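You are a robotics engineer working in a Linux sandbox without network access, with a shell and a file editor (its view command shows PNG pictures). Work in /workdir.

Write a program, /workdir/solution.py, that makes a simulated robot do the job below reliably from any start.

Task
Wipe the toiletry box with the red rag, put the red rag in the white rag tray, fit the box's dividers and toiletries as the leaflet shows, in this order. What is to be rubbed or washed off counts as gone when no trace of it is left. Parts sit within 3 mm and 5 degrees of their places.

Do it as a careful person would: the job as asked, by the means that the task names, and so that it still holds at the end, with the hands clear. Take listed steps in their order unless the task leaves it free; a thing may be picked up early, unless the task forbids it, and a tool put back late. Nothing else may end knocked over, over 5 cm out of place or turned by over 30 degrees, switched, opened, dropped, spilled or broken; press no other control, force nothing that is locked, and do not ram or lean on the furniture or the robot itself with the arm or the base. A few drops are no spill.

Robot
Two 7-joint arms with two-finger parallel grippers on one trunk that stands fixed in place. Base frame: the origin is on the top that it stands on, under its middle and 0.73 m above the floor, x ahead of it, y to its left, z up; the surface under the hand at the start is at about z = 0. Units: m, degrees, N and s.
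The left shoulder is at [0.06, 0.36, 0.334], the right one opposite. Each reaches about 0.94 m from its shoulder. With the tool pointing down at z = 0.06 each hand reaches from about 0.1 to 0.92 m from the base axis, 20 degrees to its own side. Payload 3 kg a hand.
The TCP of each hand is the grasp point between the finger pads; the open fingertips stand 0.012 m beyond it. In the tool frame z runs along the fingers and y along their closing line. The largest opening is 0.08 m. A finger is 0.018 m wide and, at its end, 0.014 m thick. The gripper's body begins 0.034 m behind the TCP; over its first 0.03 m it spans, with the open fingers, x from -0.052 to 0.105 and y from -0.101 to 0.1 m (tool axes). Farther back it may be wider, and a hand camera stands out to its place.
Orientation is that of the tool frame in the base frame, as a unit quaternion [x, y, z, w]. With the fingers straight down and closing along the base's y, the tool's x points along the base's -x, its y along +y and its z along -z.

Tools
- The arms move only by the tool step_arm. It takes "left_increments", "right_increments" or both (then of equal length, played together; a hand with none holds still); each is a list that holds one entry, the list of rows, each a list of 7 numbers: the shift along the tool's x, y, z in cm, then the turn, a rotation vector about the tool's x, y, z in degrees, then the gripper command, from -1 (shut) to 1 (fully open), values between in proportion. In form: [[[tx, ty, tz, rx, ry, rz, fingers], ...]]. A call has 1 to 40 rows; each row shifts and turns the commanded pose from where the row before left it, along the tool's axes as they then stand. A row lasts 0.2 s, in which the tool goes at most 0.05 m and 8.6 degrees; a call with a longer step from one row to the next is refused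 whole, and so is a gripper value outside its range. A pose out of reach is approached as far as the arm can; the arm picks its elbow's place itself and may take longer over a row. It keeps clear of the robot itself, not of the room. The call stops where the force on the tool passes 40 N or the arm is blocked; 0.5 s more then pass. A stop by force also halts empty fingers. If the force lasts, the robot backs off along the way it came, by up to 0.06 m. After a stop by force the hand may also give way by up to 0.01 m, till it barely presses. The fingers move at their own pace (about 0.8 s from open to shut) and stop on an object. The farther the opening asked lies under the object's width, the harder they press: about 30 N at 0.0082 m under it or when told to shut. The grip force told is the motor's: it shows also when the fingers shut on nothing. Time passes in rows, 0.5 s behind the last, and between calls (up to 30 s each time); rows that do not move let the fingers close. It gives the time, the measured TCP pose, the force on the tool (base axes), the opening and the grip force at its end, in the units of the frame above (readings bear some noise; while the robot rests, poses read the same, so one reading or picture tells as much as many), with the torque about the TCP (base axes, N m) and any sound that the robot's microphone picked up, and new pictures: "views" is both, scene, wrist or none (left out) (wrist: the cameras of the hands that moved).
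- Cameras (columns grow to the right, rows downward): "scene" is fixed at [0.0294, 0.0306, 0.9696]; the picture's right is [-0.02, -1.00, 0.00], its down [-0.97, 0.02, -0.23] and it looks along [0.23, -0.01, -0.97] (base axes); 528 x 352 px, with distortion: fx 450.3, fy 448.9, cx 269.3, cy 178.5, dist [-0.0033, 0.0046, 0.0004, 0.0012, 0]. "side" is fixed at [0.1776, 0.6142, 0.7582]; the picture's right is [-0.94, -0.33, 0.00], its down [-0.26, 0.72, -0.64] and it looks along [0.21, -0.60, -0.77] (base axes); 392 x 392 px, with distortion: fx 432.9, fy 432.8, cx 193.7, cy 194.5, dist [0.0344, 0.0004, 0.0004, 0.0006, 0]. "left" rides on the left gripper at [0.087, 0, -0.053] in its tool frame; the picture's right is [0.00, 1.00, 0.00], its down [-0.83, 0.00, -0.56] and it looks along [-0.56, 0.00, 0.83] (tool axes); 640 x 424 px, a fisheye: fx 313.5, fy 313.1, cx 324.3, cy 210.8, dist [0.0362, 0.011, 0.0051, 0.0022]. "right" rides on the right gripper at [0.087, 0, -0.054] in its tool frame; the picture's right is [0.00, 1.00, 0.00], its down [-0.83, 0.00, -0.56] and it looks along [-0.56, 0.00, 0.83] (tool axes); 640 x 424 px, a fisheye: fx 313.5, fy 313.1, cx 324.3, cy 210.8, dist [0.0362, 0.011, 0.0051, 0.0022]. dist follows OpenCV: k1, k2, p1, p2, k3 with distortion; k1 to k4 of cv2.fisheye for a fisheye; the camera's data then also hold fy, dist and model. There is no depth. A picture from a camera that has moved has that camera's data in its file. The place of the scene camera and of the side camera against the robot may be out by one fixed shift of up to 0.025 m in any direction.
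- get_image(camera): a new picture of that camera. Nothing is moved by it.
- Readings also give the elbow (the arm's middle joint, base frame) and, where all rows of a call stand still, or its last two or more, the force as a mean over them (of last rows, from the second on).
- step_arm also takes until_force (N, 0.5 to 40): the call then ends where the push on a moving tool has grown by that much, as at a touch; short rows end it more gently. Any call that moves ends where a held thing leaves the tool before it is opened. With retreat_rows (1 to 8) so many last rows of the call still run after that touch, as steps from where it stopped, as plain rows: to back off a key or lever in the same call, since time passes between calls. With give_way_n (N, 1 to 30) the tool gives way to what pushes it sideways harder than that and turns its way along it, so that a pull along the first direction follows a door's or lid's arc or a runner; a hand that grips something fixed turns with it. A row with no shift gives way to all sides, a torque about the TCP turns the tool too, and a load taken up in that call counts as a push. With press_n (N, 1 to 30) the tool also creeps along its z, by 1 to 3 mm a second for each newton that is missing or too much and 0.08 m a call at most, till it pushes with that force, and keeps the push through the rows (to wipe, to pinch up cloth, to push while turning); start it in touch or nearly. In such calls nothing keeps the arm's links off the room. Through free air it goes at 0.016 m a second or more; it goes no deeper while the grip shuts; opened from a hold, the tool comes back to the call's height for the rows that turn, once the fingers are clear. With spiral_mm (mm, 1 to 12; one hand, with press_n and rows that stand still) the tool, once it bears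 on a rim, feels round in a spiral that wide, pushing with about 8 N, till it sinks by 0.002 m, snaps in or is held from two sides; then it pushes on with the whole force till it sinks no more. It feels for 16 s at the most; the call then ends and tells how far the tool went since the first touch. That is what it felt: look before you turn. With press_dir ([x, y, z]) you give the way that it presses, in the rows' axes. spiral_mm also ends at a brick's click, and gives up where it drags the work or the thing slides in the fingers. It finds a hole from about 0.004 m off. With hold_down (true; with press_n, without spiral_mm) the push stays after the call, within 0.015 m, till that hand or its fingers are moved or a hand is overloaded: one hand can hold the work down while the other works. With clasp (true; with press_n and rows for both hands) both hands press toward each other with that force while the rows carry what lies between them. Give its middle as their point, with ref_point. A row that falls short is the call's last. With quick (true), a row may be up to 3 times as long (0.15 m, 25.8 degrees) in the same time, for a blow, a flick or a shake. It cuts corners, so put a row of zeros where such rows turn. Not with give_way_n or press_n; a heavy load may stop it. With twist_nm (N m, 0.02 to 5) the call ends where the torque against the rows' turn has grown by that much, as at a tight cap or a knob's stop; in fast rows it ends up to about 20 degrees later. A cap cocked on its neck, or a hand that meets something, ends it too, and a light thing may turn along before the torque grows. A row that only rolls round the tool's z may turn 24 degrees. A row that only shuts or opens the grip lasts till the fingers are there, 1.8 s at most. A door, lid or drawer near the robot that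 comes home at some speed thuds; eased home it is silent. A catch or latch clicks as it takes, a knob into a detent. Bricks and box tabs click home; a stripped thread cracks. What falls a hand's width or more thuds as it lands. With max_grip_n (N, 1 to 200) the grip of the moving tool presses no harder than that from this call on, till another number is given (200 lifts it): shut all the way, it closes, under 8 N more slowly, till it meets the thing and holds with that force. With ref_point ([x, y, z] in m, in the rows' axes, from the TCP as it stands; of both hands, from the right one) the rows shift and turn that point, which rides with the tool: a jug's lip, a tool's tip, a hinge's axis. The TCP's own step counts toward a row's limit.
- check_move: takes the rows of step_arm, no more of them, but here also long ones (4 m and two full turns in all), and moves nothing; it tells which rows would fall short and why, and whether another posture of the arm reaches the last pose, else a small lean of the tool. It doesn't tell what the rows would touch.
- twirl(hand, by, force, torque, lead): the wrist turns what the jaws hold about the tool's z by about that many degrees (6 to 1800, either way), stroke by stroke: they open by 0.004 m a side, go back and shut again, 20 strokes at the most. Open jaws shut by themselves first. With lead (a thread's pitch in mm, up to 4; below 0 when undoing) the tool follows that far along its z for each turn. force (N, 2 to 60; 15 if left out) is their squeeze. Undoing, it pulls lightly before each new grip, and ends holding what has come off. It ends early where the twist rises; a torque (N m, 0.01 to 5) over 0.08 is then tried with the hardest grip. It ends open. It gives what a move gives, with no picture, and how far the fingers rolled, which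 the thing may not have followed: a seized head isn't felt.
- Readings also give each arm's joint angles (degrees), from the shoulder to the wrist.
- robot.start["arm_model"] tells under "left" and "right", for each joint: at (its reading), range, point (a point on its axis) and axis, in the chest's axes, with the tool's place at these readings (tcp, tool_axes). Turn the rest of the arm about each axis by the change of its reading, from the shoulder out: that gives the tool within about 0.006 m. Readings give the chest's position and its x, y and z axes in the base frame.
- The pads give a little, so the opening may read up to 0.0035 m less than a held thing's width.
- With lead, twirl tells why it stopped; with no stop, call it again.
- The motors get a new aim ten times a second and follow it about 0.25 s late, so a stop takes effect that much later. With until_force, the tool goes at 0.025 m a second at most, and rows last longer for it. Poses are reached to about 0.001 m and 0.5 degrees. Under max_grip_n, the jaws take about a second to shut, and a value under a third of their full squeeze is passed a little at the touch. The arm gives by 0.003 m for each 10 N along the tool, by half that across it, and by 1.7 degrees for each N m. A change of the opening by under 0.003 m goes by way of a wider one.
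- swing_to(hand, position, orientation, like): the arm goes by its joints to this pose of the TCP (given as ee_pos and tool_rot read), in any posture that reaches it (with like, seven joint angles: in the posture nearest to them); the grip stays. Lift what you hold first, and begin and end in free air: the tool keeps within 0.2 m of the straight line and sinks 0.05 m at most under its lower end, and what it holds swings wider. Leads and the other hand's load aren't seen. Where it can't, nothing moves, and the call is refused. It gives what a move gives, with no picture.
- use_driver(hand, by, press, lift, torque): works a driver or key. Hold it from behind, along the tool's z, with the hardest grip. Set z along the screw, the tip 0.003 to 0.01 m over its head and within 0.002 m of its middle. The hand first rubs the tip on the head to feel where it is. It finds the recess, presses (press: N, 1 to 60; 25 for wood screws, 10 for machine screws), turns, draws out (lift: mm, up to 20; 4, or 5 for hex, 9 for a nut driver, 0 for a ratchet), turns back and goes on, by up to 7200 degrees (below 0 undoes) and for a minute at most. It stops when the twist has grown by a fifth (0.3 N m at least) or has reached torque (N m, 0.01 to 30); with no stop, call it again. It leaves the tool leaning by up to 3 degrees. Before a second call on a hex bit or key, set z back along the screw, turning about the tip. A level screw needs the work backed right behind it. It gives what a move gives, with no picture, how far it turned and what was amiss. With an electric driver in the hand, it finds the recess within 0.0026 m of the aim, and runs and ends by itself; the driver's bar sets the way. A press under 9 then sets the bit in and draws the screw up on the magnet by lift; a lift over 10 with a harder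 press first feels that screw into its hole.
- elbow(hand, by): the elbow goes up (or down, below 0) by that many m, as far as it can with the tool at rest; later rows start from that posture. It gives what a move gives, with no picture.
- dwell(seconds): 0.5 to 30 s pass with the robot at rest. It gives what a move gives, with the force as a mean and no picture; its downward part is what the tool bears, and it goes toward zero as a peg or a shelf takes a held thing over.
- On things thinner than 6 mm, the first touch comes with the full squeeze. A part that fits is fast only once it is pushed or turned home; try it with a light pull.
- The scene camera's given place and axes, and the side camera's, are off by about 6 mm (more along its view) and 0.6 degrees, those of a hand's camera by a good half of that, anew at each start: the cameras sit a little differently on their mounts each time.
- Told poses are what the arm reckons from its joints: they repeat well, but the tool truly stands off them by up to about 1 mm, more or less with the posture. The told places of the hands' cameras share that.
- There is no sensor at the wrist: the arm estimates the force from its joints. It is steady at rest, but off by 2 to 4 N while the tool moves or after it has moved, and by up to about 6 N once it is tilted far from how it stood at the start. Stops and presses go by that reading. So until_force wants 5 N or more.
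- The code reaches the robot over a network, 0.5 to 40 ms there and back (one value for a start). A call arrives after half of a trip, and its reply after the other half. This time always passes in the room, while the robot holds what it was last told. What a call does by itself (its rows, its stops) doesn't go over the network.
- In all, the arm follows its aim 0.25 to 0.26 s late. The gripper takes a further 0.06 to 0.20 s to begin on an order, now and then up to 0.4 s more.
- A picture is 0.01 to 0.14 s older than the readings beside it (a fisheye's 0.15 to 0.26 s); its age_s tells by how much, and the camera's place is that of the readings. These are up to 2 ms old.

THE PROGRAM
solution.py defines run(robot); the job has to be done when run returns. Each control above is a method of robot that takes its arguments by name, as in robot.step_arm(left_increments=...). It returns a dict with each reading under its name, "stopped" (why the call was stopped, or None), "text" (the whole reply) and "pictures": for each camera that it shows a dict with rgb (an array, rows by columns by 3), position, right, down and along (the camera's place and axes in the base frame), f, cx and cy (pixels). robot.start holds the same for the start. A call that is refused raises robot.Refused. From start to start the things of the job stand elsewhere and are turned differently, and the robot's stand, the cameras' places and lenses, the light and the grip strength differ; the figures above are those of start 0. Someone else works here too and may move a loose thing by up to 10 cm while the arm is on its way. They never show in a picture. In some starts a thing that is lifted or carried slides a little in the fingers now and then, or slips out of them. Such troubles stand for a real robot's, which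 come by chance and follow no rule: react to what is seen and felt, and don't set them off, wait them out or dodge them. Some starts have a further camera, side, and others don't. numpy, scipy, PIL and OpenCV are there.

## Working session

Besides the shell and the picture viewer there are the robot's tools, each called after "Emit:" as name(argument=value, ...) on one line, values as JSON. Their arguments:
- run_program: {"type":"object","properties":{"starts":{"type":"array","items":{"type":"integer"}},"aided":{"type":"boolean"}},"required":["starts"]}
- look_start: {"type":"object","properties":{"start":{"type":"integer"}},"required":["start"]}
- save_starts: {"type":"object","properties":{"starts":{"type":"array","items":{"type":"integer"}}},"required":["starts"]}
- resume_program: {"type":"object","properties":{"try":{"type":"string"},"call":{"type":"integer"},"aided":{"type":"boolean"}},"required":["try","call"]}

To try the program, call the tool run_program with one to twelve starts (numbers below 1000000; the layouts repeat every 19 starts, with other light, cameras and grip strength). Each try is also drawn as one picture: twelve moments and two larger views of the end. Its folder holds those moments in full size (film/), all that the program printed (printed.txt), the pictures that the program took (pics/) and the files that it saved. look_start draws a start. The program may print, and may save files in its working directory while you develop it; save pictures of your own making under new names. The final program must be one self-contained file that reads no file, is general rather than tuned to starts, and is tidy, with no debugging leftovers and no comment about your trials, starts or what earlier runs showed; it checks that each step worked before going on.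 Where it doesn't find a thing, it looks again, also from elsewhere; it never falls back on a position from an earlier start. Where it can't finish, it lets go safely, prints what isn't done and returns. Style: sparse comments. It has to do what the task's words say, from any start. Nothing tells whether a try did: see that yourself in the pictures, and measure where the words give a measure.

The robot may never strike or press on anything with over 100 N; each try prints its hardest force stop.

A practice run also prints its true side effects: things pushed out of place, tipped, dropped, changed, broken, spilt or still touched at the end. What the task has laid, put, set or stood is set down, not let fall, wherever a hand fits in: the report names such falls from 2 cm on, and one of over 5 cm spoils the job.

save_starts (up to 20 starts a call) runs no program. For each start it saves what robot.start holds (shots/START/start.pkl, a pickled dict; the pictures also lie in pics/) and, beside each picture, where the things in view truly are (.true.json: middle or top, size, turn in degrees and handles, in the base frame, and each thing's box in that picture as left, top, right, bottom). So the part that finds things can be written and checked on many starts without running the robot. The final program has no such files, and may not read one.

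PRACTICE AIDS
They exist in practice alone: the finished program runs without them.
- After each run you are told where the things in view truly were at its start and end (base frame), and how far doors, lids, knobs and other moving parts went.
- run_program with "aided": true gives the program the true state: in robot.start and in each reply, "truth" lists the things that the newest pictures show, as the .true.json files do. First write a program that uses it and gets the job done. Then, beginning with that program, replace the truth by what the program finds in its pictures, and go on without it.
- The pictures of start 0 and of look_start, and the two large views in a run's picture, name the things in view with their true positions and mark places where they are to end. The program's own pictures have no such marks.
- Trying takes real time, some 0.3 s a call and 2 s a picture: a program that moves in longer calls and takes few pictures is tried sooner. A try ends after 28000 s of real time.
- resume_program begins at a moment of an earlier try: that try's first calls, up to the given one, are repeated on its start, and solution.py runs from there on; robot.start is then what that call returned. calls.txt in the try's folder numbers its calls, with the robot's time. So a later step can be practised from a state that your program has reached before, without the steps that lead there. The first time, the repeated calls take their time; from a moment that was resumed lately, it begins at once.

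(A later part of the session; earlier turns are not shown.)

View /workdir/runs/025_start13/film.png

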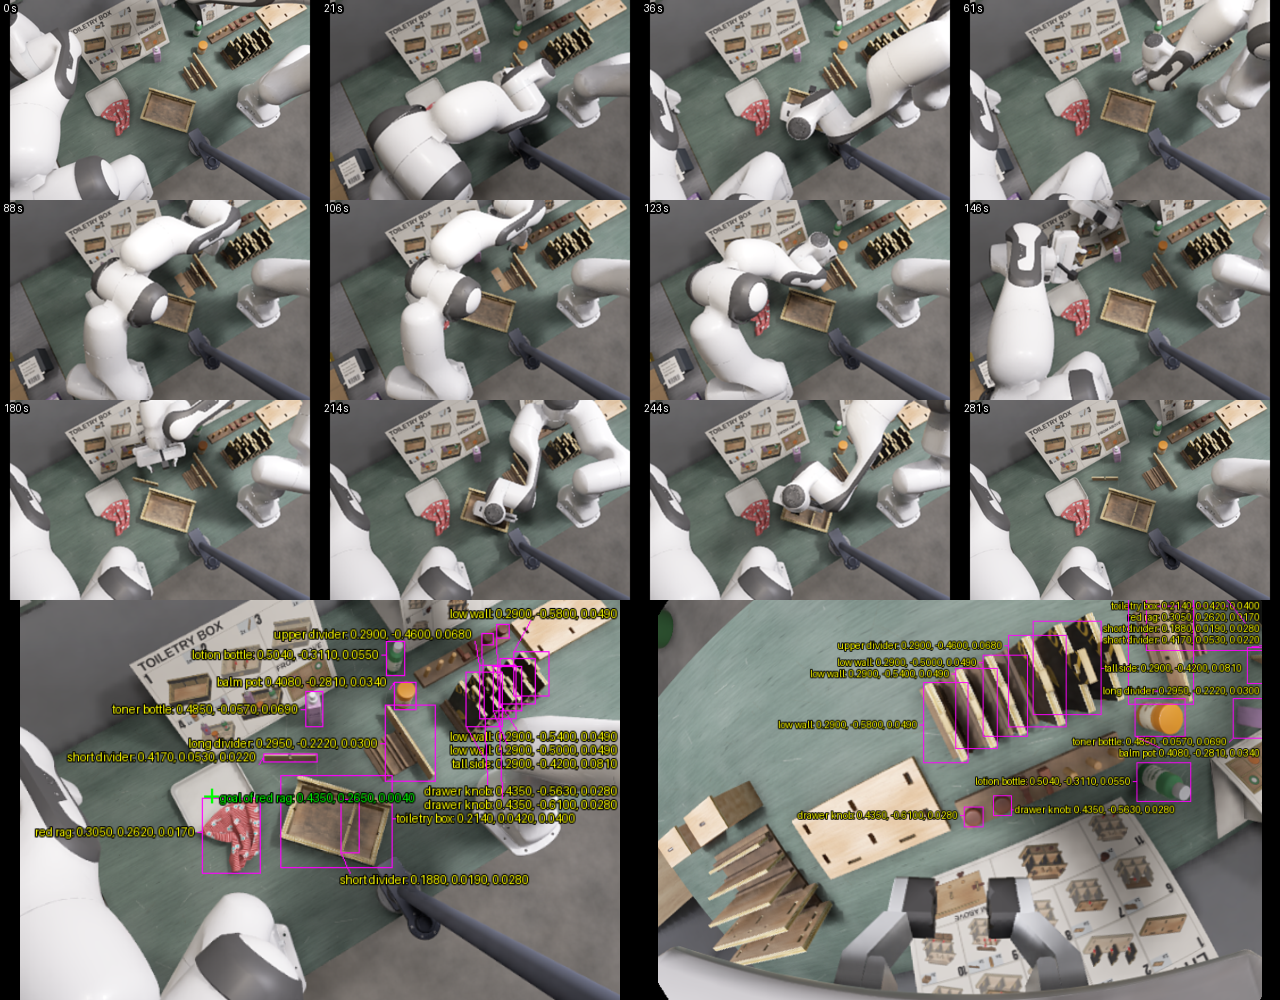

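```bash
cd /workdir; sed -n '/===== second short/,$p' runs/025_start13/trace.txt | grep -v '   check' | cut -c1-230 | sed -n 8,45p; echo; echo ==== 17;  sed -n '/LETGO first/,/GAVE/p' runs/025_start17/trace.txt | grep -v '   check\|confirm\|locate ' | cut -c1-170 | head -60
```

```text
     locate long divider   -> True err [-0.6  0.2 -0.2] yaw -0.5 tilt 0/0
t231 snap 24 pick<fit right [ 297.2 -180.8   83.1] [-0.1 10.  -0. ] w24.4 
     confirm second short divider  -> True err [7.8 0.3 1.2] yaw -0.6 tilt 0/0
     grasp second short divider right [ 297. -182.   38.] [-1. 10. -0.] grip [ 0.  0. 29.] [ 0. 10.  0.] w 0.006
t234   play right 1 {'until_force': 12} [ 296.4 -181.2   38.6] F [-2.   0.1  0.6] w24.4 
t237 snap 25 grasp<grasp right [ 297.4 -182.5   38.4] [-0.6 10.  -0. ] w5.5 HELD second short divider err [ 7.8 -0.5  1.2] yaw -0.0 tilt 0/0
     width 5.5 F [-0.5 -0.7  0.6]
t244 snap 26 sight<bring right [237.9  66.1 185. ] [132.2   9.4  -0.2] w5.5 HELD second short divider err [-5.7  5.7  0.8] yaw -0.2 tilt 1/0
     update  -> True err [-5.7  5.7  0.8] yaw -0.2 tilt 1/0 off [0. 0. 0.]
     confirm toiletry box    -> True err [-0.8  0.  -0.4] yaw 0.1 tilt 0/0
t247   play right 2 {'until_force': 10} [239.9  66.3 174.6] F [-1.6 -0.6 -0.3] w5.5 
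PRINT Trying again: the second short divider met something on its way down
===== second short divider
t249 snap 27 sight<bring right [238.   65.6 185.4] [131.9   9.8   0.1] w5.5 HELD second short divider err [-5.6  6.2  1.2] yaw -0.1 tilt 0/0
     update  -> True err [-5.6  6.2  1.2] yaw -0.1 tilt 0/0 off [-0. -0.  0.]
     confirm toiletry box    -> True err [-0.6  0.5 -0.1] yaw 0.2 tilt 0/0
t251   play right 2 {'until_force': 10} [237.7  65.4 177.1] F [-0.5 -0.6 -1.5] w5.5 
PRINT Trying again: the second short divider met something on its way down
===== second short divider
t254 snap 28 sight<bring right [238.2  66.  185.3] [132.4   9.8   0.1] w5.5 HELD second short divider err [-5.4  5.6  1.1] yaw 0.4 tilt 0/0
     update  -> True err [-5.4  5.6  1.1] yaw 0.4 tilt 0/0 off [-0. -0. -0.]
     confirm toiletry box    -> True err [-0.4  0.1 -0.6] yaw 0.2 tilt 0/0
t256   play right 2 {'until_force': 10} [238.2  66.3 178.5] F [-0.2  1.3  0.9] w5.5 
PRINT Trying again: the second short divider met something on its way down
GAVE UP fit the second short divider too many tries
t266   play right 2 {'until_force': 6} [419.4  61.1  33.4] F [ 0.1 -1.6  2.3] w5.5 
t267   play right 4 {'until_force': 14, 'max_grip_n': 6} [421.5  61.3  25.4] F [-1.   0.6  9.1] w6.0 
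t268   play right 1 {'max_grip_n': 200} [421.5  61.3  25.1] F [-0.9  0.5  9.4] w5.5 
     put_away  ->  

==== 17
LETGO first short divider
PRINT Trying again: the first short divider slipped out
t74 snap 10 look_at<view left [132.  -38.  207.7] [-79.8  34.    0. ] w79.9 
t78 snap 11 look_at<view left [ 126.  -114.3  207.1] [-4.8 34.   0. ] w79.9 
t81 snap 12 look_at<view left [ 210.  -130.6  207.2] [-79.8  34.    0. ] w79.9 
     locate_fallen long divider   -> True err [  35.3 -170.    84.3] yaw -61.0 tilt 7/57 at [ 164. -290.  114.]
     locate_fallen first short divider   -> True err [-43.2 -27.3   1.5] yaw -0.4 tilt 72/nan at [  88. -122.   29.]
     examine first short divider  -> True 
=== stand up first short divider
t103   play left 2 {'until_force': 8} [ 113.8 -123.5   65. ] F [ 0.7 -1.1  3.1] w14.5 stopped in row 2 (left hand): the force on the tool changed by as much as was asked;
t104   play left 1 {'until_force': 8} [ 113.8 -123.7   65. ] F [-0.3 -0.5  2.2] w14.5 stopped in row 1 (left hand): the force on the tool changed by as much as was asked;
t109 snap 13 look_at<view left [134.6 -92.  207.4] [-67.  34.   0.] w79.9 
t116 snap 14 look_at<view left [ 111.4 -149.3  258.2] [23. 34.  0.] w79.9 
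t120 snap 15 look_at<view left [ 226.9 -174.9  207.1] [-37.  34.   0.] w79.9 
     locate_fallen long divider   -> True err [ 162.8 -270.8   49.7] yaw -50.3 tilt 7/85 at [ 292. -391.   80.]
     locate_fallen first short divider   -> True err [  97.1 -251.    52.3] yaw -53.7 tilt 73/73 at [ 228. -346.   79.]
t138 snap 16 look_at<view left [ 247.8 -299.7  207.2] [-31.6  34.    0. ] w79.9 
t140 snap 17 look_at<view left [ 217.3 -384.5  207.9] [13.4 34.   0. ] w79.9 
t143 snap 18 look_at<view left [ 332.5 -346.1  206.7] [28.4 34.   0. ] w79.9 
     locate_fallen long divider   -> False err [ 162.8 -270.8   49.7] yaw -50.3 tilt 7/85 at [ 292. -391.   80.]
     locate_fallen first short divider   -> True err [ 238.1 -458.8   38.7] yaw -61.1 tilt 73/127 at [ 369. -554.   66.]
     examine first short divider   -> True 
     examine first short divider  -> True 
     drag_out first short divider ->  
t166 snap 19 look_at<look_around right [ 512.3 -623.6  262.3] [-25.  10.   0.] w79.5 
t169 snap 20 look_at<look_around right [ 412.6 -628.6  237.6] [-25.  34.   0.] w79.5 
t171 snap 21 look_at<look_around right [ 332.  -638.5  237.4] [-25.  34.   0.] w79.5 
     look_around first short divider ->  
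t174 snap 22 look_at<view right [ 384.5 -592.8  206.8] [-68.4  34.    0. ] w79.5 
t176 snap 23 look_at<view right [ 351.5 -555.2  207.7] [-33.8  34.    0. ] w79.5 
t178 snap 24 look_at<view right [ 403.9 -663.2  206.4] [-33.8  34.    0. ] w79.5 
t180 snap 25 look_at<view right [ 455.  -552.4  218.7] [-33.8  22.    0. ] w79.5 
     locate_fallen first short divider   -> True err [ 198.4 -732.5   -5.6] yaw -0.4 tilt 73/84 at [ 329. -828.   21.]
t192 snap 26 look_at<view right [ 316.  -803.8  206.3] [-60.1  34.    0. ] w79.5 
t195 snap 27 look_at<view right [ 315.  -923.6  206.5] [-60.1  34.    0. ] w79.5 
t197 snap 28 look_at<view right [ 421.2 -864.3  208. ] [-60.1  34.    0. ] w79.5 
     locate_fallen first short divider   -> True err [ 200.9 -687.4  -13.7] yaw 0.9 tilt 73/92 at [ 332. -782.   13.]
     examine first short divider   -> True 
     examine first short divider  -> True 
t208 snap 29 look_at<look_around right [ 471.4 -872.1  248. ] [-60.1  22.    0. ] w79.5 
t211 snap 30 look_at<look_around right [ 352.3 -880.2  236.8] [-60.1  34.    0. ] w79.5 
t213 snap 31 look_at<look_around right [ 273.6 -890.9  238. ] [-60.1  34.    0. ] w79.5 
     look_around first short divider ->  
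t225   play right 2 {'until_force': 8} [ 332.4 -782.1   34. ] F [ 2.6  1.1 -2.2] w13.9 
t227   play right 7 {'until_force': 5} [ 332.3 -782.2   30.5] F [-1.2  0.  -1.7] w13.9 stopped in row 5 (right hand): the force on the tool changed by as much as was aske
t229   play right 8 {'press_n': 5} [ 349.6 -782.3   31.3] F [-0.3 -0.1 -2.5] w18.2 stopped in row 8 (right hand): the force on the tool passed its limit at 45 N (the read
t239 snap 32 look_at<view right [ 355.5 -760.5  207.8] [-53.6  34.    0. ] w79.9 
t241 snap 33 look_at<view right [ 368.5 -879.9  207.6] [-53.6  34.    0. ] w79.9 
t243 snap 34 look_at<view right [ 467.  -809.   207.8] [-53.6  34.    0. ] w79.9 
     locate_fallen first short divider   -> True err [ 211.3 -686.3  -12.3] yaw 2.1 tilt 73/91 at [ 342. -781.   15.]
     examine first short divider  -> True 
     drag_out first short divider ->  
t254 snap 35 look_at<look_around right [ 484.5 -869.4  247.9] [-53.6  22.    0. ] w79.9 
t256 snap 36 look_at<look_around right [ 367.5 -877.1  237.7] [-53.6  34.    0. ] w79.9 
t258 snap 37 look_at<look_around right [ 287.3 -887.3  236.7] [-53.6  34.    0. ] w79.9 
     look_around first short divider ->  
t266   play right 25 {} [ 342.6 -780.4   94.1] F [ 1.3 -0.4 -2.5] w14.5 stopped in row 25 (right hand): the force on the tool passed its limit at 40 N (the readin
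PRINT Trying again: stopped in row 25 (right hand): the force on the tool passed its limit at 40 N (the readings are
=== stand up first short divider
t271 snap 38 look_at<look_around right [ 472.1 -811.6  236.6] [91.1 34.   0. ] w79.9 
```

```bash
cd /workdir; sed -n '/===== second short/,$p' runs/025_start13/trace.txt | cut -c1-150 | sed -n 1,8p; echo ==== 5;  sed -n '/LETGO first/,$p' runs/025_start5/trace.txt | grep -v 'confirm\|locate ' | cut -c1-250 | awk '/   check/{n++; if(n>4) next} {print}' | head -50; echo ==== 2;  sed -n '/LETGO first/,/GAVE UP fit the long/p' runs/025_start2/trace.txt | grep -v '   check\|confirm toil\|locate ' | cut -c1-170 | head -100
```

```text
===== second short divider
t227 snap 23 look_at<view right [ 337.7 -181.8  207.2] [-0.5 34.   0. ] w79.8 
     confirm second short divider   -> True err [7.8 0.7 0.9] yaw -0.1 tilt 0/0
     locate second short divider   -> True err [7.8 0.7 0.9] yaw -0.1 tilt 0/0
     confirm toiletry box   -> True err [-0.7  0.  -0.2] yaw 0.3 tilt 0/0
     locate toiletry box   -> True err [-0.7  0.  -0.2] yaw 0.3 tilt 0/0
     confirm long divider   -> True err [-0.6  0.2 -0.2] yaw -0.5 tilt 0/0
     locate long divider   -> True err [-0.6  0.2 -0.2] yaw -0.5 tilt 0/0
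==== 5
LETGO first short divider
PRINT Trying again: the first short divider slipped out
t80 snap 10 look_at<view left [363.   86.9 207.5] [-42.1  34.    0. ] w80.0 
t82 snap 11 look_at<view left [399.3 -28.5 207.5] [-42.1  34.    0. ] w80.0 
t84 snap 12 look_at<view left [472.7  54.7 206.8] [-57.1  34.    0. ] w80.0 
     locate_fallen first short divider   -> True err [ 0.2 -0.4  2.5] yaw 0.1 tilt 77/70 at [366. -16.  10.]
     examine first short divider  -> True 
=== stand up first short divider
t106   play left 2 {'until_force': 8} [340.2 -17.   33. ] F [-0.2  0.3  1.8] w14.4 
t108   play left 7 {'until_force': 5} [340.5 -16.5  26.6] F [0.  1.4 1.9] w14.3 stopped in row 5 (left hand): the force on the tool changed by as much as was asked; the c
t111   play left 16 {'press_n': 5} [260.2 -18.2  24.7] F [-0.5 -0.6  1.4] w14.4 
t116 snap 13 look_at<view left [271.9   5.6 207.4] [-59.1  34.    0. ] w80.0 
t119 snap 14 look_at<view left [ 274.  -115.2  206.5] [-59.1  34.    0. ] w80.0 
t121 snap 15 look_at<view left [377.9 -52.6 207.2] [-59.1  34.    0. ] w80.0 
     locate_fallen first short divider   -> True err [-0.5 -0.4  4. ] yaw -0.3 tilt 77/66 at [305. -13.  12.]
     examine first short divider  -> True 
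     drag_out first short divider ->  
t134 snap 16 look_at<view left [263.2 -17.6 207.8] [-175.3   34.     0. ] w80.0 
     grasp first short divider left [251. -16.  15.] [-176.   20.    0.] grip [-54.   5.  24.] [-162.    8.   67.] w 0.044
t139   play left 1 {'until_force': 12} [251.1 -16.2  15.6] F [-1.1  0.  -0.3] w62.0 
     width 42.6 F [-0.9  0.1  0.1]
PRINT Trying again: the other hand cannot take over the first short divider
t145   play left 11 {} [249.8 -16.7  64.3] F [ 0.1 -0.1  0.5] w0.0 stopped in row 3 (left hand): the held thing left the tool; the commanded pose is now the 
t150 snap 17 look_at<view left [236.7   9.  206.5] [-63.3  34.    0. ] w79.6 
t152 snap 18 look_at<view left [ 230.1 -112.5  206.9] [-63.3  34.    0. ] w79.6 
t154 snap 19 look_at<view left [338.8 -57.9 207.7] [-63.3  34.    0. ] w79.6 
     locate_fallen first short divider   -> True err [-0.1 -0.4  5. ] yaw -0.3 tilt 90/77 at [309.  -0.   8.]
     examine first short divider  -> True 
=== stand up first short divider
t174 snap 20 look_at<view right [267.7  -0.7 207. ] [179.7  34.    0. ] w80.0 
     grasp first short divider right [255.   0.  15.] [180.  20.  -0.] grip [-54.   9.  24.] [-161.    4.   78.] w 0.044
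t179   play right 1 {'until_force': 12} [255.6  -0.3  14.4] F [ 1.2  0.6 -0.1] w62.0 
     width 42.9 F [1.1 0.9 0.4]
t204   play left 3 {'until_force': 12} [286.5  -1.  331.5] F [ 0.8 -0.3  4.5] w26.4 
t205   play left 2 {} [285.   -0.5 329.3] F [-1.2  2.5  4.1] w5.7 stopped in row 2 (right hand): the held thing left the tool; the commanded pose is now the
     take_over   -> True 
PRINT Trying again: no room to put the first short divider down
=== stand up first short divider
PRINT Trying again: no room to put the first short divider down
GAVE UP fit the first short divider too many tries
t225   play left 8 {'until_force': 6} [286.4  -3.6 114.2] F [ 1.2 -1.2  5.1] w5.7 stopped in row 6 (left hand): the force on the tool changed by as much as was asked; the c
t226   play left 3 {'until_force': 6} [286.4  -3.5 108.3] F [-0.8 -1.4  6.3] w5.9 stopped in row 1 (left hand): the force on the tool changed by as much as was asked; the c
t228   play left 3 {'until_force': 6} [285.8  -2.5  92.6] F [-1.  -2.7  9.8] w8.7 stopped in row 1 (left hand): the force on the tool changed by as much as was asked; the c
   check left [   0.29   -0.      0.2  -195.11   -1.93   50.23] [ 0.38  0.5   0.36 10.   15.    0.  ] left hand would fall short: row 5, 6, 7, 8, 9, 10, 11 (row 5: joint 6, 7 at its end (1 is at the shoulder); short by 0.026 m and 10.0 degrees; anoth
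   check left [   0.29   -0.      0.2  -195.11   -1.93   50.23] [ 0.38  0.5   0.36 10.   15.    0.  ] left hand would fall short: row 3, 4, 5, 6, 7, 8, 9 (row 3: joint 4 at its end (1 is at the shoulder); short by 0.013 m and 5.0 degrees; another pos
   check left [   0.29   -0.      0.2  -195.11   -1.93   50.23] [ 0.38  0.5   0.36 10.   15.    0.  ] left hand would fall short: row 3, 4, 5, 6, 7 (row 3: joint 4 at its end (1 is at the shoulder); short by 0.015 m and 6.0 degrees; another posture o
==== 2
LETGO first short divider
PRINT Trying again: the first short divider slipped out
t81 snap 10 look_at<view left [245.3 -42.4 206.5] [-65.1  34.    0. ] w80.0 
t83 snap 11 look_at<view left [ 235.9 -162.8  207.5] [-65.1  34.    0. ] w80.0 
t85 snap 12 look_at<view left [ 346.6 -113.   207.4] [-65.1  34.    0. ] w80.0 
     locate_fallen first short divider   -> True err [-32.3 -74.8   1.5] yaw -0.2 tilt 0/180 at [ 297. -226.   32.]
t95 snap 13 look_at<view left [ 286.  -198.9  207.1] [-68.  34.   0.] w80.0 
t97 snap 14 look_at<view left [ 261.4 -301.5  218. ] [-68.  22.   0.] w80.0 
t99 snap 15 look_at<view left [ 374.6 -256.5  218.4] [-68.  22.   0.] w80.0 
     confirm second short divider    -> True err [ 0.  -0.5  0.3] yaw -0.2 tilt 0/0
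     confirm long divider    -> True err [ 0.2  0.1 -0.2] yaw -0.3 tilt 0/0
     confirm balm pot    -> True err [ 0.4 -1.   0.7] yaw -0.0 tilt 0/0
     confirm toner bottle    -> True err [ 0.4  0.3 -0.8] yaw 0.2 tilt 0/0
     locate_fallen first short divider   -> True err [ -2.7 -80.9  -0.1] yaw -0.3 tilt 0/180 at [ 326. -232.   30.]
     examine first short divider   -> True 
     examine first short divider  -> True 
=== stand up first short divider
t124   play left 2 {'until_force': 8} [ 325.4 -232.4   50.8] F [-0.7  0.3 -0.1] w13.8 
t126   play left 7 {'until_force': 5} [ 327.2 -231.7   36.6] F [-0.8  0.3  0.7] w13.8 
t129   play left 16 {'press_n': 5} [ 248.4 -217.6   32.2] F [ 2.  -0.2  5.1] w13.8 
t137 snap 16 look_at<view left [ 238.2 -191.6  207.7] [-72.  34.   0.] w80.0 
t140 snap 17 look_at<view left [ 232.5 -297.7  206. ] [-42.  34.   0.] w80.0 
t142 snap 18 look_at<view left [ 323.  -252.3  218.3] [-72.  22.   0.] w80.0 
     confirm second short divider    -> True err [11.  -3.1  0.3] yaw -0.2 tilt 0/0
     confirm balm pot    -> False err [-5.6  1.   0.7] yaw -0.0 tilt 0/0
     locate_fallen balm pot   -> True err [0.4 0.4 0.4] yaw -0.0 tilt 0/0 at [ 336. -319.   34.]
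     locate_fallen first short divider   -> True err [-43.3  32.9  77.5] yaw -30.1 tilt 0/159 at [228. -61.  99.]
t155 snap 19 look_at<view left [216.7 -35.3 206.9] [-68.3  34.    0. ] w80.0 
t157 snap 20 look_at<view left [ 199.4 -155.3  206.6] [-68.3  34.    0. ] w80.0 
t159 snap 21 look_at<view left [ 312.5 -110.   207.1] [-68.3  34.    0. ] w80.0 
     locate_fallen first short divider   -> True err [ 0.  -0.9  0. ] yaw -0.4 tilt 0/0 at [271. -95.  22.]
     examine first short divider   -> True 
     examine first short divider  -> True 
     drag_out first short divider ->  
===== first short divider
t170 snap 22 look_at<look_around left [ 416.5 -183.5  237.1] [-68.3  34.    0. ] w80.0 
t172 snap 23 look_at<look_around left [ 286.6 -173.8  236.7] [-68.3  34.    0. ] w80.0 
t175 snap 24 look_at<look_around left [ 224.4 -170.9  237.4] [-38.3  34.    0. ] w80.0 
     look_around first short divider ->  
PRINT Trying again: no room for the hand at the first short divider
===== first short divider
t180 snap 25 look_at<look_around left [ 433.7 -171.5  236.7] [-38.3  34.    0. ] w80.0 
t183 snap 26 look_at<look_around left [ 303.6 -160.7  237.2] [-38.3  34.    0. ] w80.0 
t185 snap 27 look_at<look_around left [ 224.  -170.8  237.4] [-38.3  34.    0. ] w80.0 
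     look_around first short divider ->  
PRINT Trying again: no room for the hand at the first short divider
GAVE UP fit the first short divider too many tries
===== second short divider
t197 snap 28 look_at<view right [ 368.5 -164.8  206.5] [-14.2  34.    0. ] w79.4 
     confirm second short divider   -> False err [11.  -3.1  0.3] yaw -0.2 tilt 0/0
     confirm first short divider   -> True err [ 1.1 -1.  -0.1] yaw -0.6 tilt 0/0
     confirm long divider   -> True err [17.3 -4.5  0.1] yaw -0.2 tilt 0/0
t200 snap 29 pick<fit right [ 317.  -152.5   81.9] [-13.9  10.    0. ] w24.0 
     confirm second short divider  -> True err [0.1 0.9 0.2] yaw 0.2 tilt 0/0
     grasp second short divider right [ 317. -151.   37.] [-14.  10.  -0.] grip [ 0.  0. 29.] [ 0. 10.  0.] w 0.006
t203   play right 1 {'until_force': 12} [ 316.5 -150.6   36.7] F [1.5 2.  1.8] w24.0 
t206 snap 30 grasp<grasp right [ 317.4 -151.6   38.1] [-13.8  10.   -0. ] w5.8 HELD second short divider err [0.  0.5 0.2] yaw 0.1 tilt 0/0
     width 5.8 F [1.7 2.2 0.2]
t214 snap 31 sight<bring right [281.9  35.2 184.5] [103.7  10.   -0. ] w5.8 HELD second short divider err [0.  0.8 0.6] yaw -0.3 tilt 0/0
     update  -> True err [0.  0.8 0.6] yaw -0.3 tilt 0/0 off [-0.  0.  0.]
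t218   play right 2 {'until_force': 10} [279.8  37.9 121. ] F [2.1 1.6 1.7] w5.8 
t218 snap 32 sight<bring right [279.8  37.9 121. ] [104.2   9.7   0.2] w5.8 HELD second short divider err [-0.1  0.6  1.1] yaw 0.3 tilt 1/1
     update  -> True err [-0.1  0.6  1.1] yaw 0.3 tilt 1/1 off [-0. -0.  0.]
t239   play right 4 {'until_force': 10} [281.6  34.7  68.3] F [2.7 4.9 3.2] w5.8 
t239 snap 33 sight<feel_in right [281.6  34.7  68.3] [103.8  10.6  -0. ] w5.8 HELD second short divider err [-0.3  0.3  0.4] yaw 0.5 tilt 1/1
     update  -> True err [-0.3  0.3  0.4] yaw 0.5 tilt 1/1 off [0. 0. 0.]
t243   play right 1 {'until_force': 12} [281.8  34.7  36.3] F [ 0.5 -0.7  7.3] w5.8 
     slide_down   -> True 
t250   play right 11 {'until_force': 10} [281.7  35.   64.1] F [1.1 1.9 3.1] w0.0 stopped in row 9 (right hand): the force on the tool changed by as much as was asked; th
     push_home  second short divider -> 0.0014564613606501131 
===== long divider
t264 snap 34 look_at<view left [ 272.6 -222.7  207.5] [-194.2   34.     0. ] w80.0 
     confirm long divider   -> True err [17.3 -4.4  0.3] yaw 0.0 tilt 0/0
     confirm balm pot   -> True err [ 0.7 -0.1  0.4] yaw -0.0 tilt 0/0
t267 snap 35 pick<fit left [ 314.9 -233.4   82.3] [-194.    0.    0.] w24.3 
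     confirm long divider  -> True err [17.4 -4.1  1.2] yaw -0.0 tilt 0/0
     grasp long divider left [ 314. -233.   42.] [-194.    0.    0.] grip [ 0.  0. 33.] [0. 0. 0.] w 0.006
t269   play left 1 {'until_force': 12} [ 315.1 -232.8   41.5] F [-0.1 -0.9  1.9] w24.3 
t273 snap 36 grasp<grasp left [ 314.1 -233.4   41.6] [-194.    0.    0.] w5.8 HELD long divider err [17.3 -4.4  1.2] yaw 0.4 tilt 0/0
     width 5.8 F [-0.2 -0.2  0.7]
t279 snap 37 sight<bring left [247.3  27.6 186.5] [-166.4   -0.2   -0.1] w5.8 HELD long divider err [16.4  3.6  1.1] yaw 0.4 tilt 0/0
     update  -> True err [16.4  3.6  1.1] yaw 0.4 tilt 0/0 off [ 0. -0.  0.]
t284   play left 2 {'until_force': 10} [248.1  27.7 123.2] F [-0.7  0.1 -0.6] w5.8 
t284 snap 38 sight<bring left [248.1  27.7 123.2] [-166.3   -0.1   -0.3] w5.8 HELD long divider err [17.3  3.8  1.8] yaw -0.1 tilt 0/0
     update  -> True err [17.3  3.8  1.8] yaw -0.1 tilt 0/0 off [-0.  0.  0.]
t312   play left 4 {'until_force': 10} [249.4  25.7  70.9] F [-0.1 -0.2  2.6] w5.8 
t312 snap 39 sight<feel_in left [249.4  25.7  70.9] [-166.3    0.3    0.1] w5.8 HELD long divider err [17.7  4.7 -1.5] yaw -0.6 tilt 7/1
     update  -> False err [16.3  4.4 -1.4] yaw -0.6 tilt 7/7 off [-0. -0.  0.]
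t324   play left 2 {'until_force': 6} [440.5  19.6  36.2] F [-0.5  0.4  0.2] w5.8 
t326   play left 5 {'until_force': 14, 'max_grip_n': 6} [440.3  19.1  24.2] F [-1.5  1.2  5.5] w6.1 
t327   play left 1 {'max_grip_n': 200} [440.3  19.   23.9] F [-0.8  1.4  6. ] w5.8 
     put_away  ->  
PRINT Trying again: the long divider slid in the fingers
===== long divider
t335 snap 40 look_at<view left [429.1 -20.5 207.4] [-105.5   34.     0. ] w80.0 
     confirm long divider   -> True err [ 5.4 16.6  0.2] yaw 0.1 tilt 0/0
t337 snap 41 pick<fit left [439.7  18.7  74.4] [-104.9    0.     0. ] w23.7 
     confirm long divider  -> True err [ 5.  16.7  1.3] yaw 0.2 tilt 0/0
     grasp long divider left [440.  20.  34.] [-105.    0.    0.] grip [ 0.  0. 33.] [0. 0. 0.] w 0.006
t340   play left 1 {'until_force': 12} [439.5  19.6  34.8] F [-0.7  0.6 -0.2] w23.7 
```

```bash
cd /workdir; cat src/f_find.py
```

```text
class Grid:
    def __init__(self, low, high, pitch):
        self.pitch = pitch
        lines = [np.arange(a, b, pitch) for a, b in zip(low, high)]
        self.points = np.stack([*np.meshgrid(*lines, indexing='ij'), np.zeros([len(v) for v in lines])], -1)

    def view(self, shots, likeness, heights):
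        """The mean likeness of one level plane or several, over the pictures that show each spot."""
        total, count = 0, 0.05
        for shot in shots:
            pixels = shot.project(self.points + Z * np.array(heights)[..., None, None, None])
            seen = shot.pick(shot.open, pixels)
            total, count = total + seen * shot.pick(shot.likeness(likeness), pixels), count + seen
        return np.float32(total / count)

    def kernel(self, points, yaw):
        cells = points[:, :2] @ turn(yaw)[:2, :2].T / self.pitch
        half = int(abs(cells).max()) + 2
        kernel = np.zeros((2 * half + 1, 2 * half + 1), np.float32)
        base = np.floor(cells).astype(int)
        for corner in ((0, 0), (0, 1), (1, 0), (1, 1)):
            np.add.at(kernel, tuple((base + corner + half).T), (1 - abs(cells - base - corner)).prod(1))
        return kernel / len(points)


TABLE = Grid([-0.04, -0.5], [0.66, 0.6], 0.003)


def candidates(thing, shots, allowed, count=8):
    """The best places for the thing's pattern, as (score, position, yaw)."""
    pattern = thing.pattern()
    views = {key: TABLE.view(shots, *key) for key in {layer[:2] for layer in pattern}}
    scores = np.array([sum(weight * cv2.filter2D(views[likeness, height], -1, TABLE.kernel(points, yaw))
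                           for likeness, height, points, weight in pattern) for yaw in thing.yaws])
    best, found = np.where(allowed, scores.max(0), -1), []
    while len(found) < count and best.max() > thing.least_score:
        cell = np.unravel_index(best.argmax(), best.shape)
        point = TABLE.points[cell]
        found.append((best[cell], point + Z * thing.foot, thing.yaws[scores[:, cell[0], cell[1]].argmax()]))
        best[np.linalg.norm(TABLE.points - point, axis=-1) < 0.025] = -1
    return found


def tumbles(thing, layers, shots, centre, reach, count=4):
    """The best places for layers of colour in any attitude, by a random search that narrows."""
    pitch, random = 0.004, np.random.default_rng(0)
    grid = Grid(centre[:2] - reach, centre[:2] + reach, pitch)
    heights = np.arange(0, 0.15, pitch)
    volumes = {name: np.moveaxis(grid.view(shots, name, heights), 0, 2) for name in {layer[0] for layer in layers}}
    corner, rim = grid.points[0, 0], thing.surface[np.isin(thing.surface[:, 2], np.array(thing.blocks)[:, :, 2])]
    rim = rim[ConvexHull(rim).vertices] - thing.middle

    def best(middles, rotations, number):
        middles[:, 2] = np.maximum(middles[:, 2], -(rotations[:, 2] @ rim.T).min(1))
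        score = -0.6 * (middles[:, 2] + (rotations[:, 2] @ rim.T).min(1))
        for name, points, weight in layers:
            cells = (middles[:, None] - corner + (points - thing.middle) @ rotations.transpose(0, 2, 1)) / pitch
            flat = np.ravel_multi_index(np.moveaxis(np.int32(cells + 0.5), -1, 0), volumes[name].shape, 'clip')
            score += weight * volumes[name].flat[flat].mean(1)
        order = np.argsort(-score)
        # Only the best few of each neighbourhood go on.
        order = order[np.unique(np.int32(middles[order] / [0.012, 0.012, 0.02]), axis=0, return_index=True)[1]]
        order = order[np.argsort(-score[order])[:number]]
        return middles[order], rotations[order], score[order]

    def shaken(rotations, angles):
        twists = random.normal(size=(len(rotations), 3)) * angles
        return Rotation.from_rotvec(twists, degrees=True).as_matrix() @ rotations

    seeds = corner + pitch * np.argwhere(volumes[layers[0][0]] > 0.55)
    if not len(seeds):
        return []
    n = min(300000, 200 * len(seeds))
    rotations = shaken(np.tile(about(X, 90), (n, 1, 1)), random.choice([0, 0, 10, 25, 70], (n, 1)))
    rotations = turn(random.uniform(0, 360, n)) @ rotations
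    middles = random.choice(seeds, n) - rotations @ (layers[0][1].mean(0) - thing.middle)
    middles, rotations, scores = best(middles, rotations, 120)
    for scale in (1, 1, 0.7, 0.5, 0.3, 0.2):
        sizes = np.tile(np.linspace(0, scale, 120), len(middles))[:, None]
        middles = middles.repeat(120, 0) + random.normal(size=(len(sizes), 3)) * 0.008 * sizes
        middles, rotations, scores = best(middles, shaken(rotations.repeat(120, 0), 12 * sizes), 120)
    found = []
    for middle, rotation, score in zip(middles, rotations, scores):
        if score > 0.3 and all(np.linalg.norm(middle - other[1]) > 0.025 for other in found):
            found.append((score, middle, rotation))
    return found[:count]


def marked(thing, shots, others):
    """Above zero if the thing's marks show where they should, below zero if they are missing."""
    total = weights = 0.0
    for shot in shots:
        eye = thing.local(shot.origin)
        for bright, dark, channel, normal in thing.marks(eye):
            points = thing.world(np.vstack([bright, dark]))
            if shot.sees(points).all() and not any(other.hides(points, shot.origin).any() for other in others):
                a, b = (np.median(shot.sample(shot.channel(channel), thing.world(p))) for p in (bright, dark))
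                weight = max(unit(eye - dark.mean(0)) @ normal, 0) ** 2
                total, weights = total + weight * np.clip((a - b) / max(a, b, 8) - 0.15, -0.3, 0.3), weights + weight
    return total / (weights + 0.1)


def observe(thing, shot, reach, others, tumbled=False):
    """Finds the thing's edges within so many pixels of where they should be.

    Gives the model points, the pixels, the edge normals and the number of points that should show.
    """
    eye = thing.local(shot.origin)
    parts = [e for e in (thing.outline(eye) if tumbled else thing.edges(eye, reach < 3.5)) if len(e[0])]
    model, tangent, inward = (np.vstack([e[i] for e in parts]) for i in range(3))
    channels = np.concatenate([[e[3]] * len(e[0]) for e in parts])
    points = thing.world(model)
    pixels = shot.project(points)
    along = unit(shot.project(thing.world(model + 1e-4 * tangent)) - pixels)
    normal = along[:, ::-1] * [1, -1]
    normal *= np.sign(((shot.project(thing.world(model + 1e-4 * inward)) - pixels) * normal).sum(1))[:, None]
    shown = shot.sees(points)
    for other in [*others, *([thing] if isinstance(thing, Box) else [])]:
        shown &= ~other.hides(points, shot.origin)

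    steps = np.arange(-reach - 1, reach + 1.01, 0.25)
    patch = (pixels[:, None, None] + normal[:, None, None] * steps[:, None, None]
             + along[:, None, None] * np.array([[-1.5], [0], [1.5]]))
    profile = np.zeros(patch.shape[:2])
    for name in set(channels):
        profile[channels == name] = shot.pick(shot.channel(name), patch[channels == name], cv2.INTER_CUBIC).mean(-1)
    slope, steps, rows = profile[:, 4:] - profile[:, :-4], steps[2:-2], np.arange(len(model))
    slope = np.where((channels == 'any')[:, None], abs(slope), slope)
    k = (slope * np.exp(-0.5 * (steps / reach) ** 2))[:, 1:-1].argmax(1) + 1
    for _ in range(3):
        here = slope[rows, k]
        k = np.clip(k + (slope[rows, k + 1] > here) - (slope[rows, k - 1] > here), 1, len(steps) - 2)
    before, peak, after = slope[rows, k - 1], slope[rows, k], slope[rows, k + 1]
    offset = steps[k] + 0.25 * np.clip(0.5 * (before - after) / np.minimum(before - 2 * peak + after, -1e-6), -1, 1)
    good = shown & (peak > np.maximum(2.5, 0.05 * profile[rows, k + 2])) & (abs(offset) < reach)
    # Bright things look a little larger than they are.
    pixels = pixels + normal * (offset[:, None] + 0.2)
    return model[good], pixels[good], normal[good], np.where(shown, 1, 0.35 * tumbled).sum()


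def misfit(thing, shot, seen):
    model, pixels, normal, _ = seen
    return ((shot.project(thing.world(model)) - pixels) * normal).sum(1)


def descend(residuals, x, scale):
    """Robust Gauss-Newton steps; x has a prior of zero mean and unit spread."""
    base = residuals(x)
    jac = np.stack([(residuals(x + 1e-3 * e) - base) / 1e-3 for e in np.eye(len(x))], -1)
    step = np.zeros(len(x))
    for _ in range(6):
        weight = 1 / (1 + ((base + jac @ step) / scale) ** 2) / 0.6 ** 2
        step = -np.linalg.solve(jac.T * weight @ jac + np.eye(len(x)), jac.T * weight @ base + x)
    return x + step


def spread(x=0.0, y=0.0, z=0.0, roll=0.0, pitch=0.0, yaw=0.0):
    return np.array([x, y, z, *np.radians([roll, pitch, yaw])])


def fit(thing, shots, freedom, reaches, others=(), tumbled=False):
    """Moves the thing onto its edges. Gives the share of them that agree, and their number."""
    pivot, level = thing.middle * tumbled, turn(thing.yaw)
    centre, rotation, free = thing.world(pivot), thing.rotation, np.flatnonzero(freedom)

    def residuals(x):
        change = np.zeros(6)
        change[free] = x * freedom[free]
        thing.rotation = Rotation.from_rotvec(level @ change[3:]).as_matrix() @ rotation
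        thing.position = centre + level @ change[:3] - thing.rotation @ pivot
        return np.concatenate([misfit(thing, shot, s) for shot, s in zip(shots, seen)])

    x = np.zeros(len(free))
    for reach in reaches:
        seen = [observe(thing, shot, reach, others, tumbled) for shot in shots]
        x = descend(residuals, x, reach / 4)
        errors = residuals(x)
    agree = int((abs(errors) < 0.8).sum())
    return agree / max(1, sum(s[3] for s in seen)), agree


def calibrate(box, shots, others=()):
    """Finds how the hand cameras sit on their mounts from several views of the box."""
    arms = list({shot.arm.side: shot.arm for shot in shots}.values())
    position, yaw = box.position.copy(), box.yaw
    mount, play = spread(0.003, 0.003, 0.004, 0.4, 0.4, 0.4), spread(0.0005, 0.0005, 0.0005, 0.08, 0.08, 0.08)

    def residuals(x):
        box.put(position + x[:3] * [0.02, 0.02, 0.0006], yaw + 5 * x[3])
        values = x[4:].reshape(-1, 6)
        for arm, value in zip(arms, values):
            arm.mount = value * mount
        for shot, value in zip(shots, values[len(arms):]):
            shot.place(value * play)
        return np.concatenate([misfit(box, shot, s) for shot, s in zip(shots, seen)])

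    x = np.zeros(4 + 6 * (len(arms) + len(shots)))
    for shot in shots:
        shot.arm.mount = np.zeros(6)
        shot.place()
    for reach in (10, 7, 5, 4, 2.5, 1.5, 1.5):
        seen = [observe(box, shot, reach, others) for shot in shots]
        x = descend(residuals, x, reach / 4)
        residuals(x)
    return [(abs(misfit(box, shot, s)) < 0.8).sum() / max(s[3], 1) for shot, s in zip(shots, seen)]


def centre_camera(divider, shot):
    """Corrects the camera's mount by a divider that is known to lie midway between the fingers."""
    before = divider.place
    share = fit(divider, [shot], spread(y=0.003, z=0.0004, yaw=0.5), (14, 8, 4, 2.5, 1.5))[0]
    offset = (divider.position - before[0]) @ shot.tool[:, 1]
    divider.position, divider.rotation = before
    if share > 0.4 and abs(offset) < 0.0025:
        shot.arm.mount[0] -= 0.8 * offset
        shot.place()


DUSTY_FLOOR = Grid([-0.0755, -0.0375], [0.076, 0.038], 0.001).points + Z * Box.FLOOR


def speckle(box, shot):
    """The fine pattern on the box's floor, without the wood's grain, which runs lengthwise."""
    light = np.log(shot.sample(shot.channel('any'), box.world(DUSTY_FLOOR)) + 4)
    return np.clip(ndimage.gaussian_filter(light, 0.7) - ndimage.gaussian_filter(light, (2.5, 0.7)), -0.03, 0.03)


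def grain(shot):
    """Stripes, outlines and cross edges, each freed of the lighting."""
    light, slopes = np.log(shot.channel('any') + 6), []
    for blur, order, window in (((1.5, 0.8), (0, 1), (4, 2.5)), ((1.2, 2.5), (1, 0), (12, 3))):
        slope = ndimage.gaussian_filter(light, blur, order=order)
        slopes.append(slope / (np.sqrt(ndimage.gaussian_filter(slope ** 2, window)) + 0.012))
    return np.dstack([slopes[0], abs(slopes[0]), abs(slopes[1])])


class Seat:
    """How a divider sat in the fingers when it was taken, and how its upper edge looked then."""
    DROPS = np.arange(-0.005, 0.0255, 0.001)
    PIVOTS = np.r_[-39:-12:3, -12:13, 15:40:3]

    def __init__(self, part, shot):
        self.part, self.shot, self.position, self.rotation = part, shot, part.position, part.rotation
        self.tcp, eye = part.local(shot.tcp), part.local(shot.origin)
        side = np.sign(eye[0] - self.tcp[0])
        x = eye[0] - side * np.tan(np.linspace(-0.3, 1.25, 120)) * (eye[2] - part.HEIGHT)
        grid = np.meshgrid(x[abs(x) < part.reach + 0.003], np.linspace(-0.0036, 0.0036, 25), [part.HEIGHT])
        points = np.stack(grid, -1).reshape(-1, 3)
        self.points = points[shot.project(part.world(points))[:, 1] > 3] - self.tcp
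        x, y = side * self.points[:, 0], abs(self.points[:, 1] + self.tcp[1])
        self.weights = np.stack([y < 0.0022, x > 0.014, y < 0.0018], -1)
        self.look = self.features(grain(shot), self.points)

    def features(self, image, points):
        values = self.shot.sample(image, self.position + (points + self.tcp) @ self.rotation.T)
        values = (values - (values * self.weights).sum(-2, keepdims=True) / self.weights.sum(0)) * self.weights
        return unit(values.reshape(*values.shape[:-2], -1))

    def update(self, shot):
        """Puts the divider where it now hangs, and tells whether it is still held well."""
        image, part = grain(shot), self.part

        def match(pivot, bend):
            points = self.points @ (turn(bend) @ about(Y, pivot)).T
            return self.features(image, points - Z * self.DROPS[:, None, None]) @ self.look

        scores = np.max([[match(pivot, bend) for pivot in self.PIVOTS] for bend in (-0.4, -0.2, 0, 0.2, 0.4)], 0)
        i, j = np.unravel_index(scores.argmax(), scores.shape)
        still = abs(self.DROPS) + abs(np.radians(self.PIVOTS))[:, None] * part.reach < 0.0026
        pivot, drop = (self.PIVOTS[i], self.DROPS[j]) if scores.max() > scores[still].max() + 0.02 else (0, 0)
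        rotation = shot.tool @ self.shot.tool.T @ self.rotation
        part.rotation = rotation @ about(Y, pivot)
        part.position = shot.tcp - rotation[:, 2] * drop - part.rotation @ self.tcp
        return scores.max() > 0.42 - 0.12 * part.slides and abs(pivot) < 4 and drop < 0.0065
```

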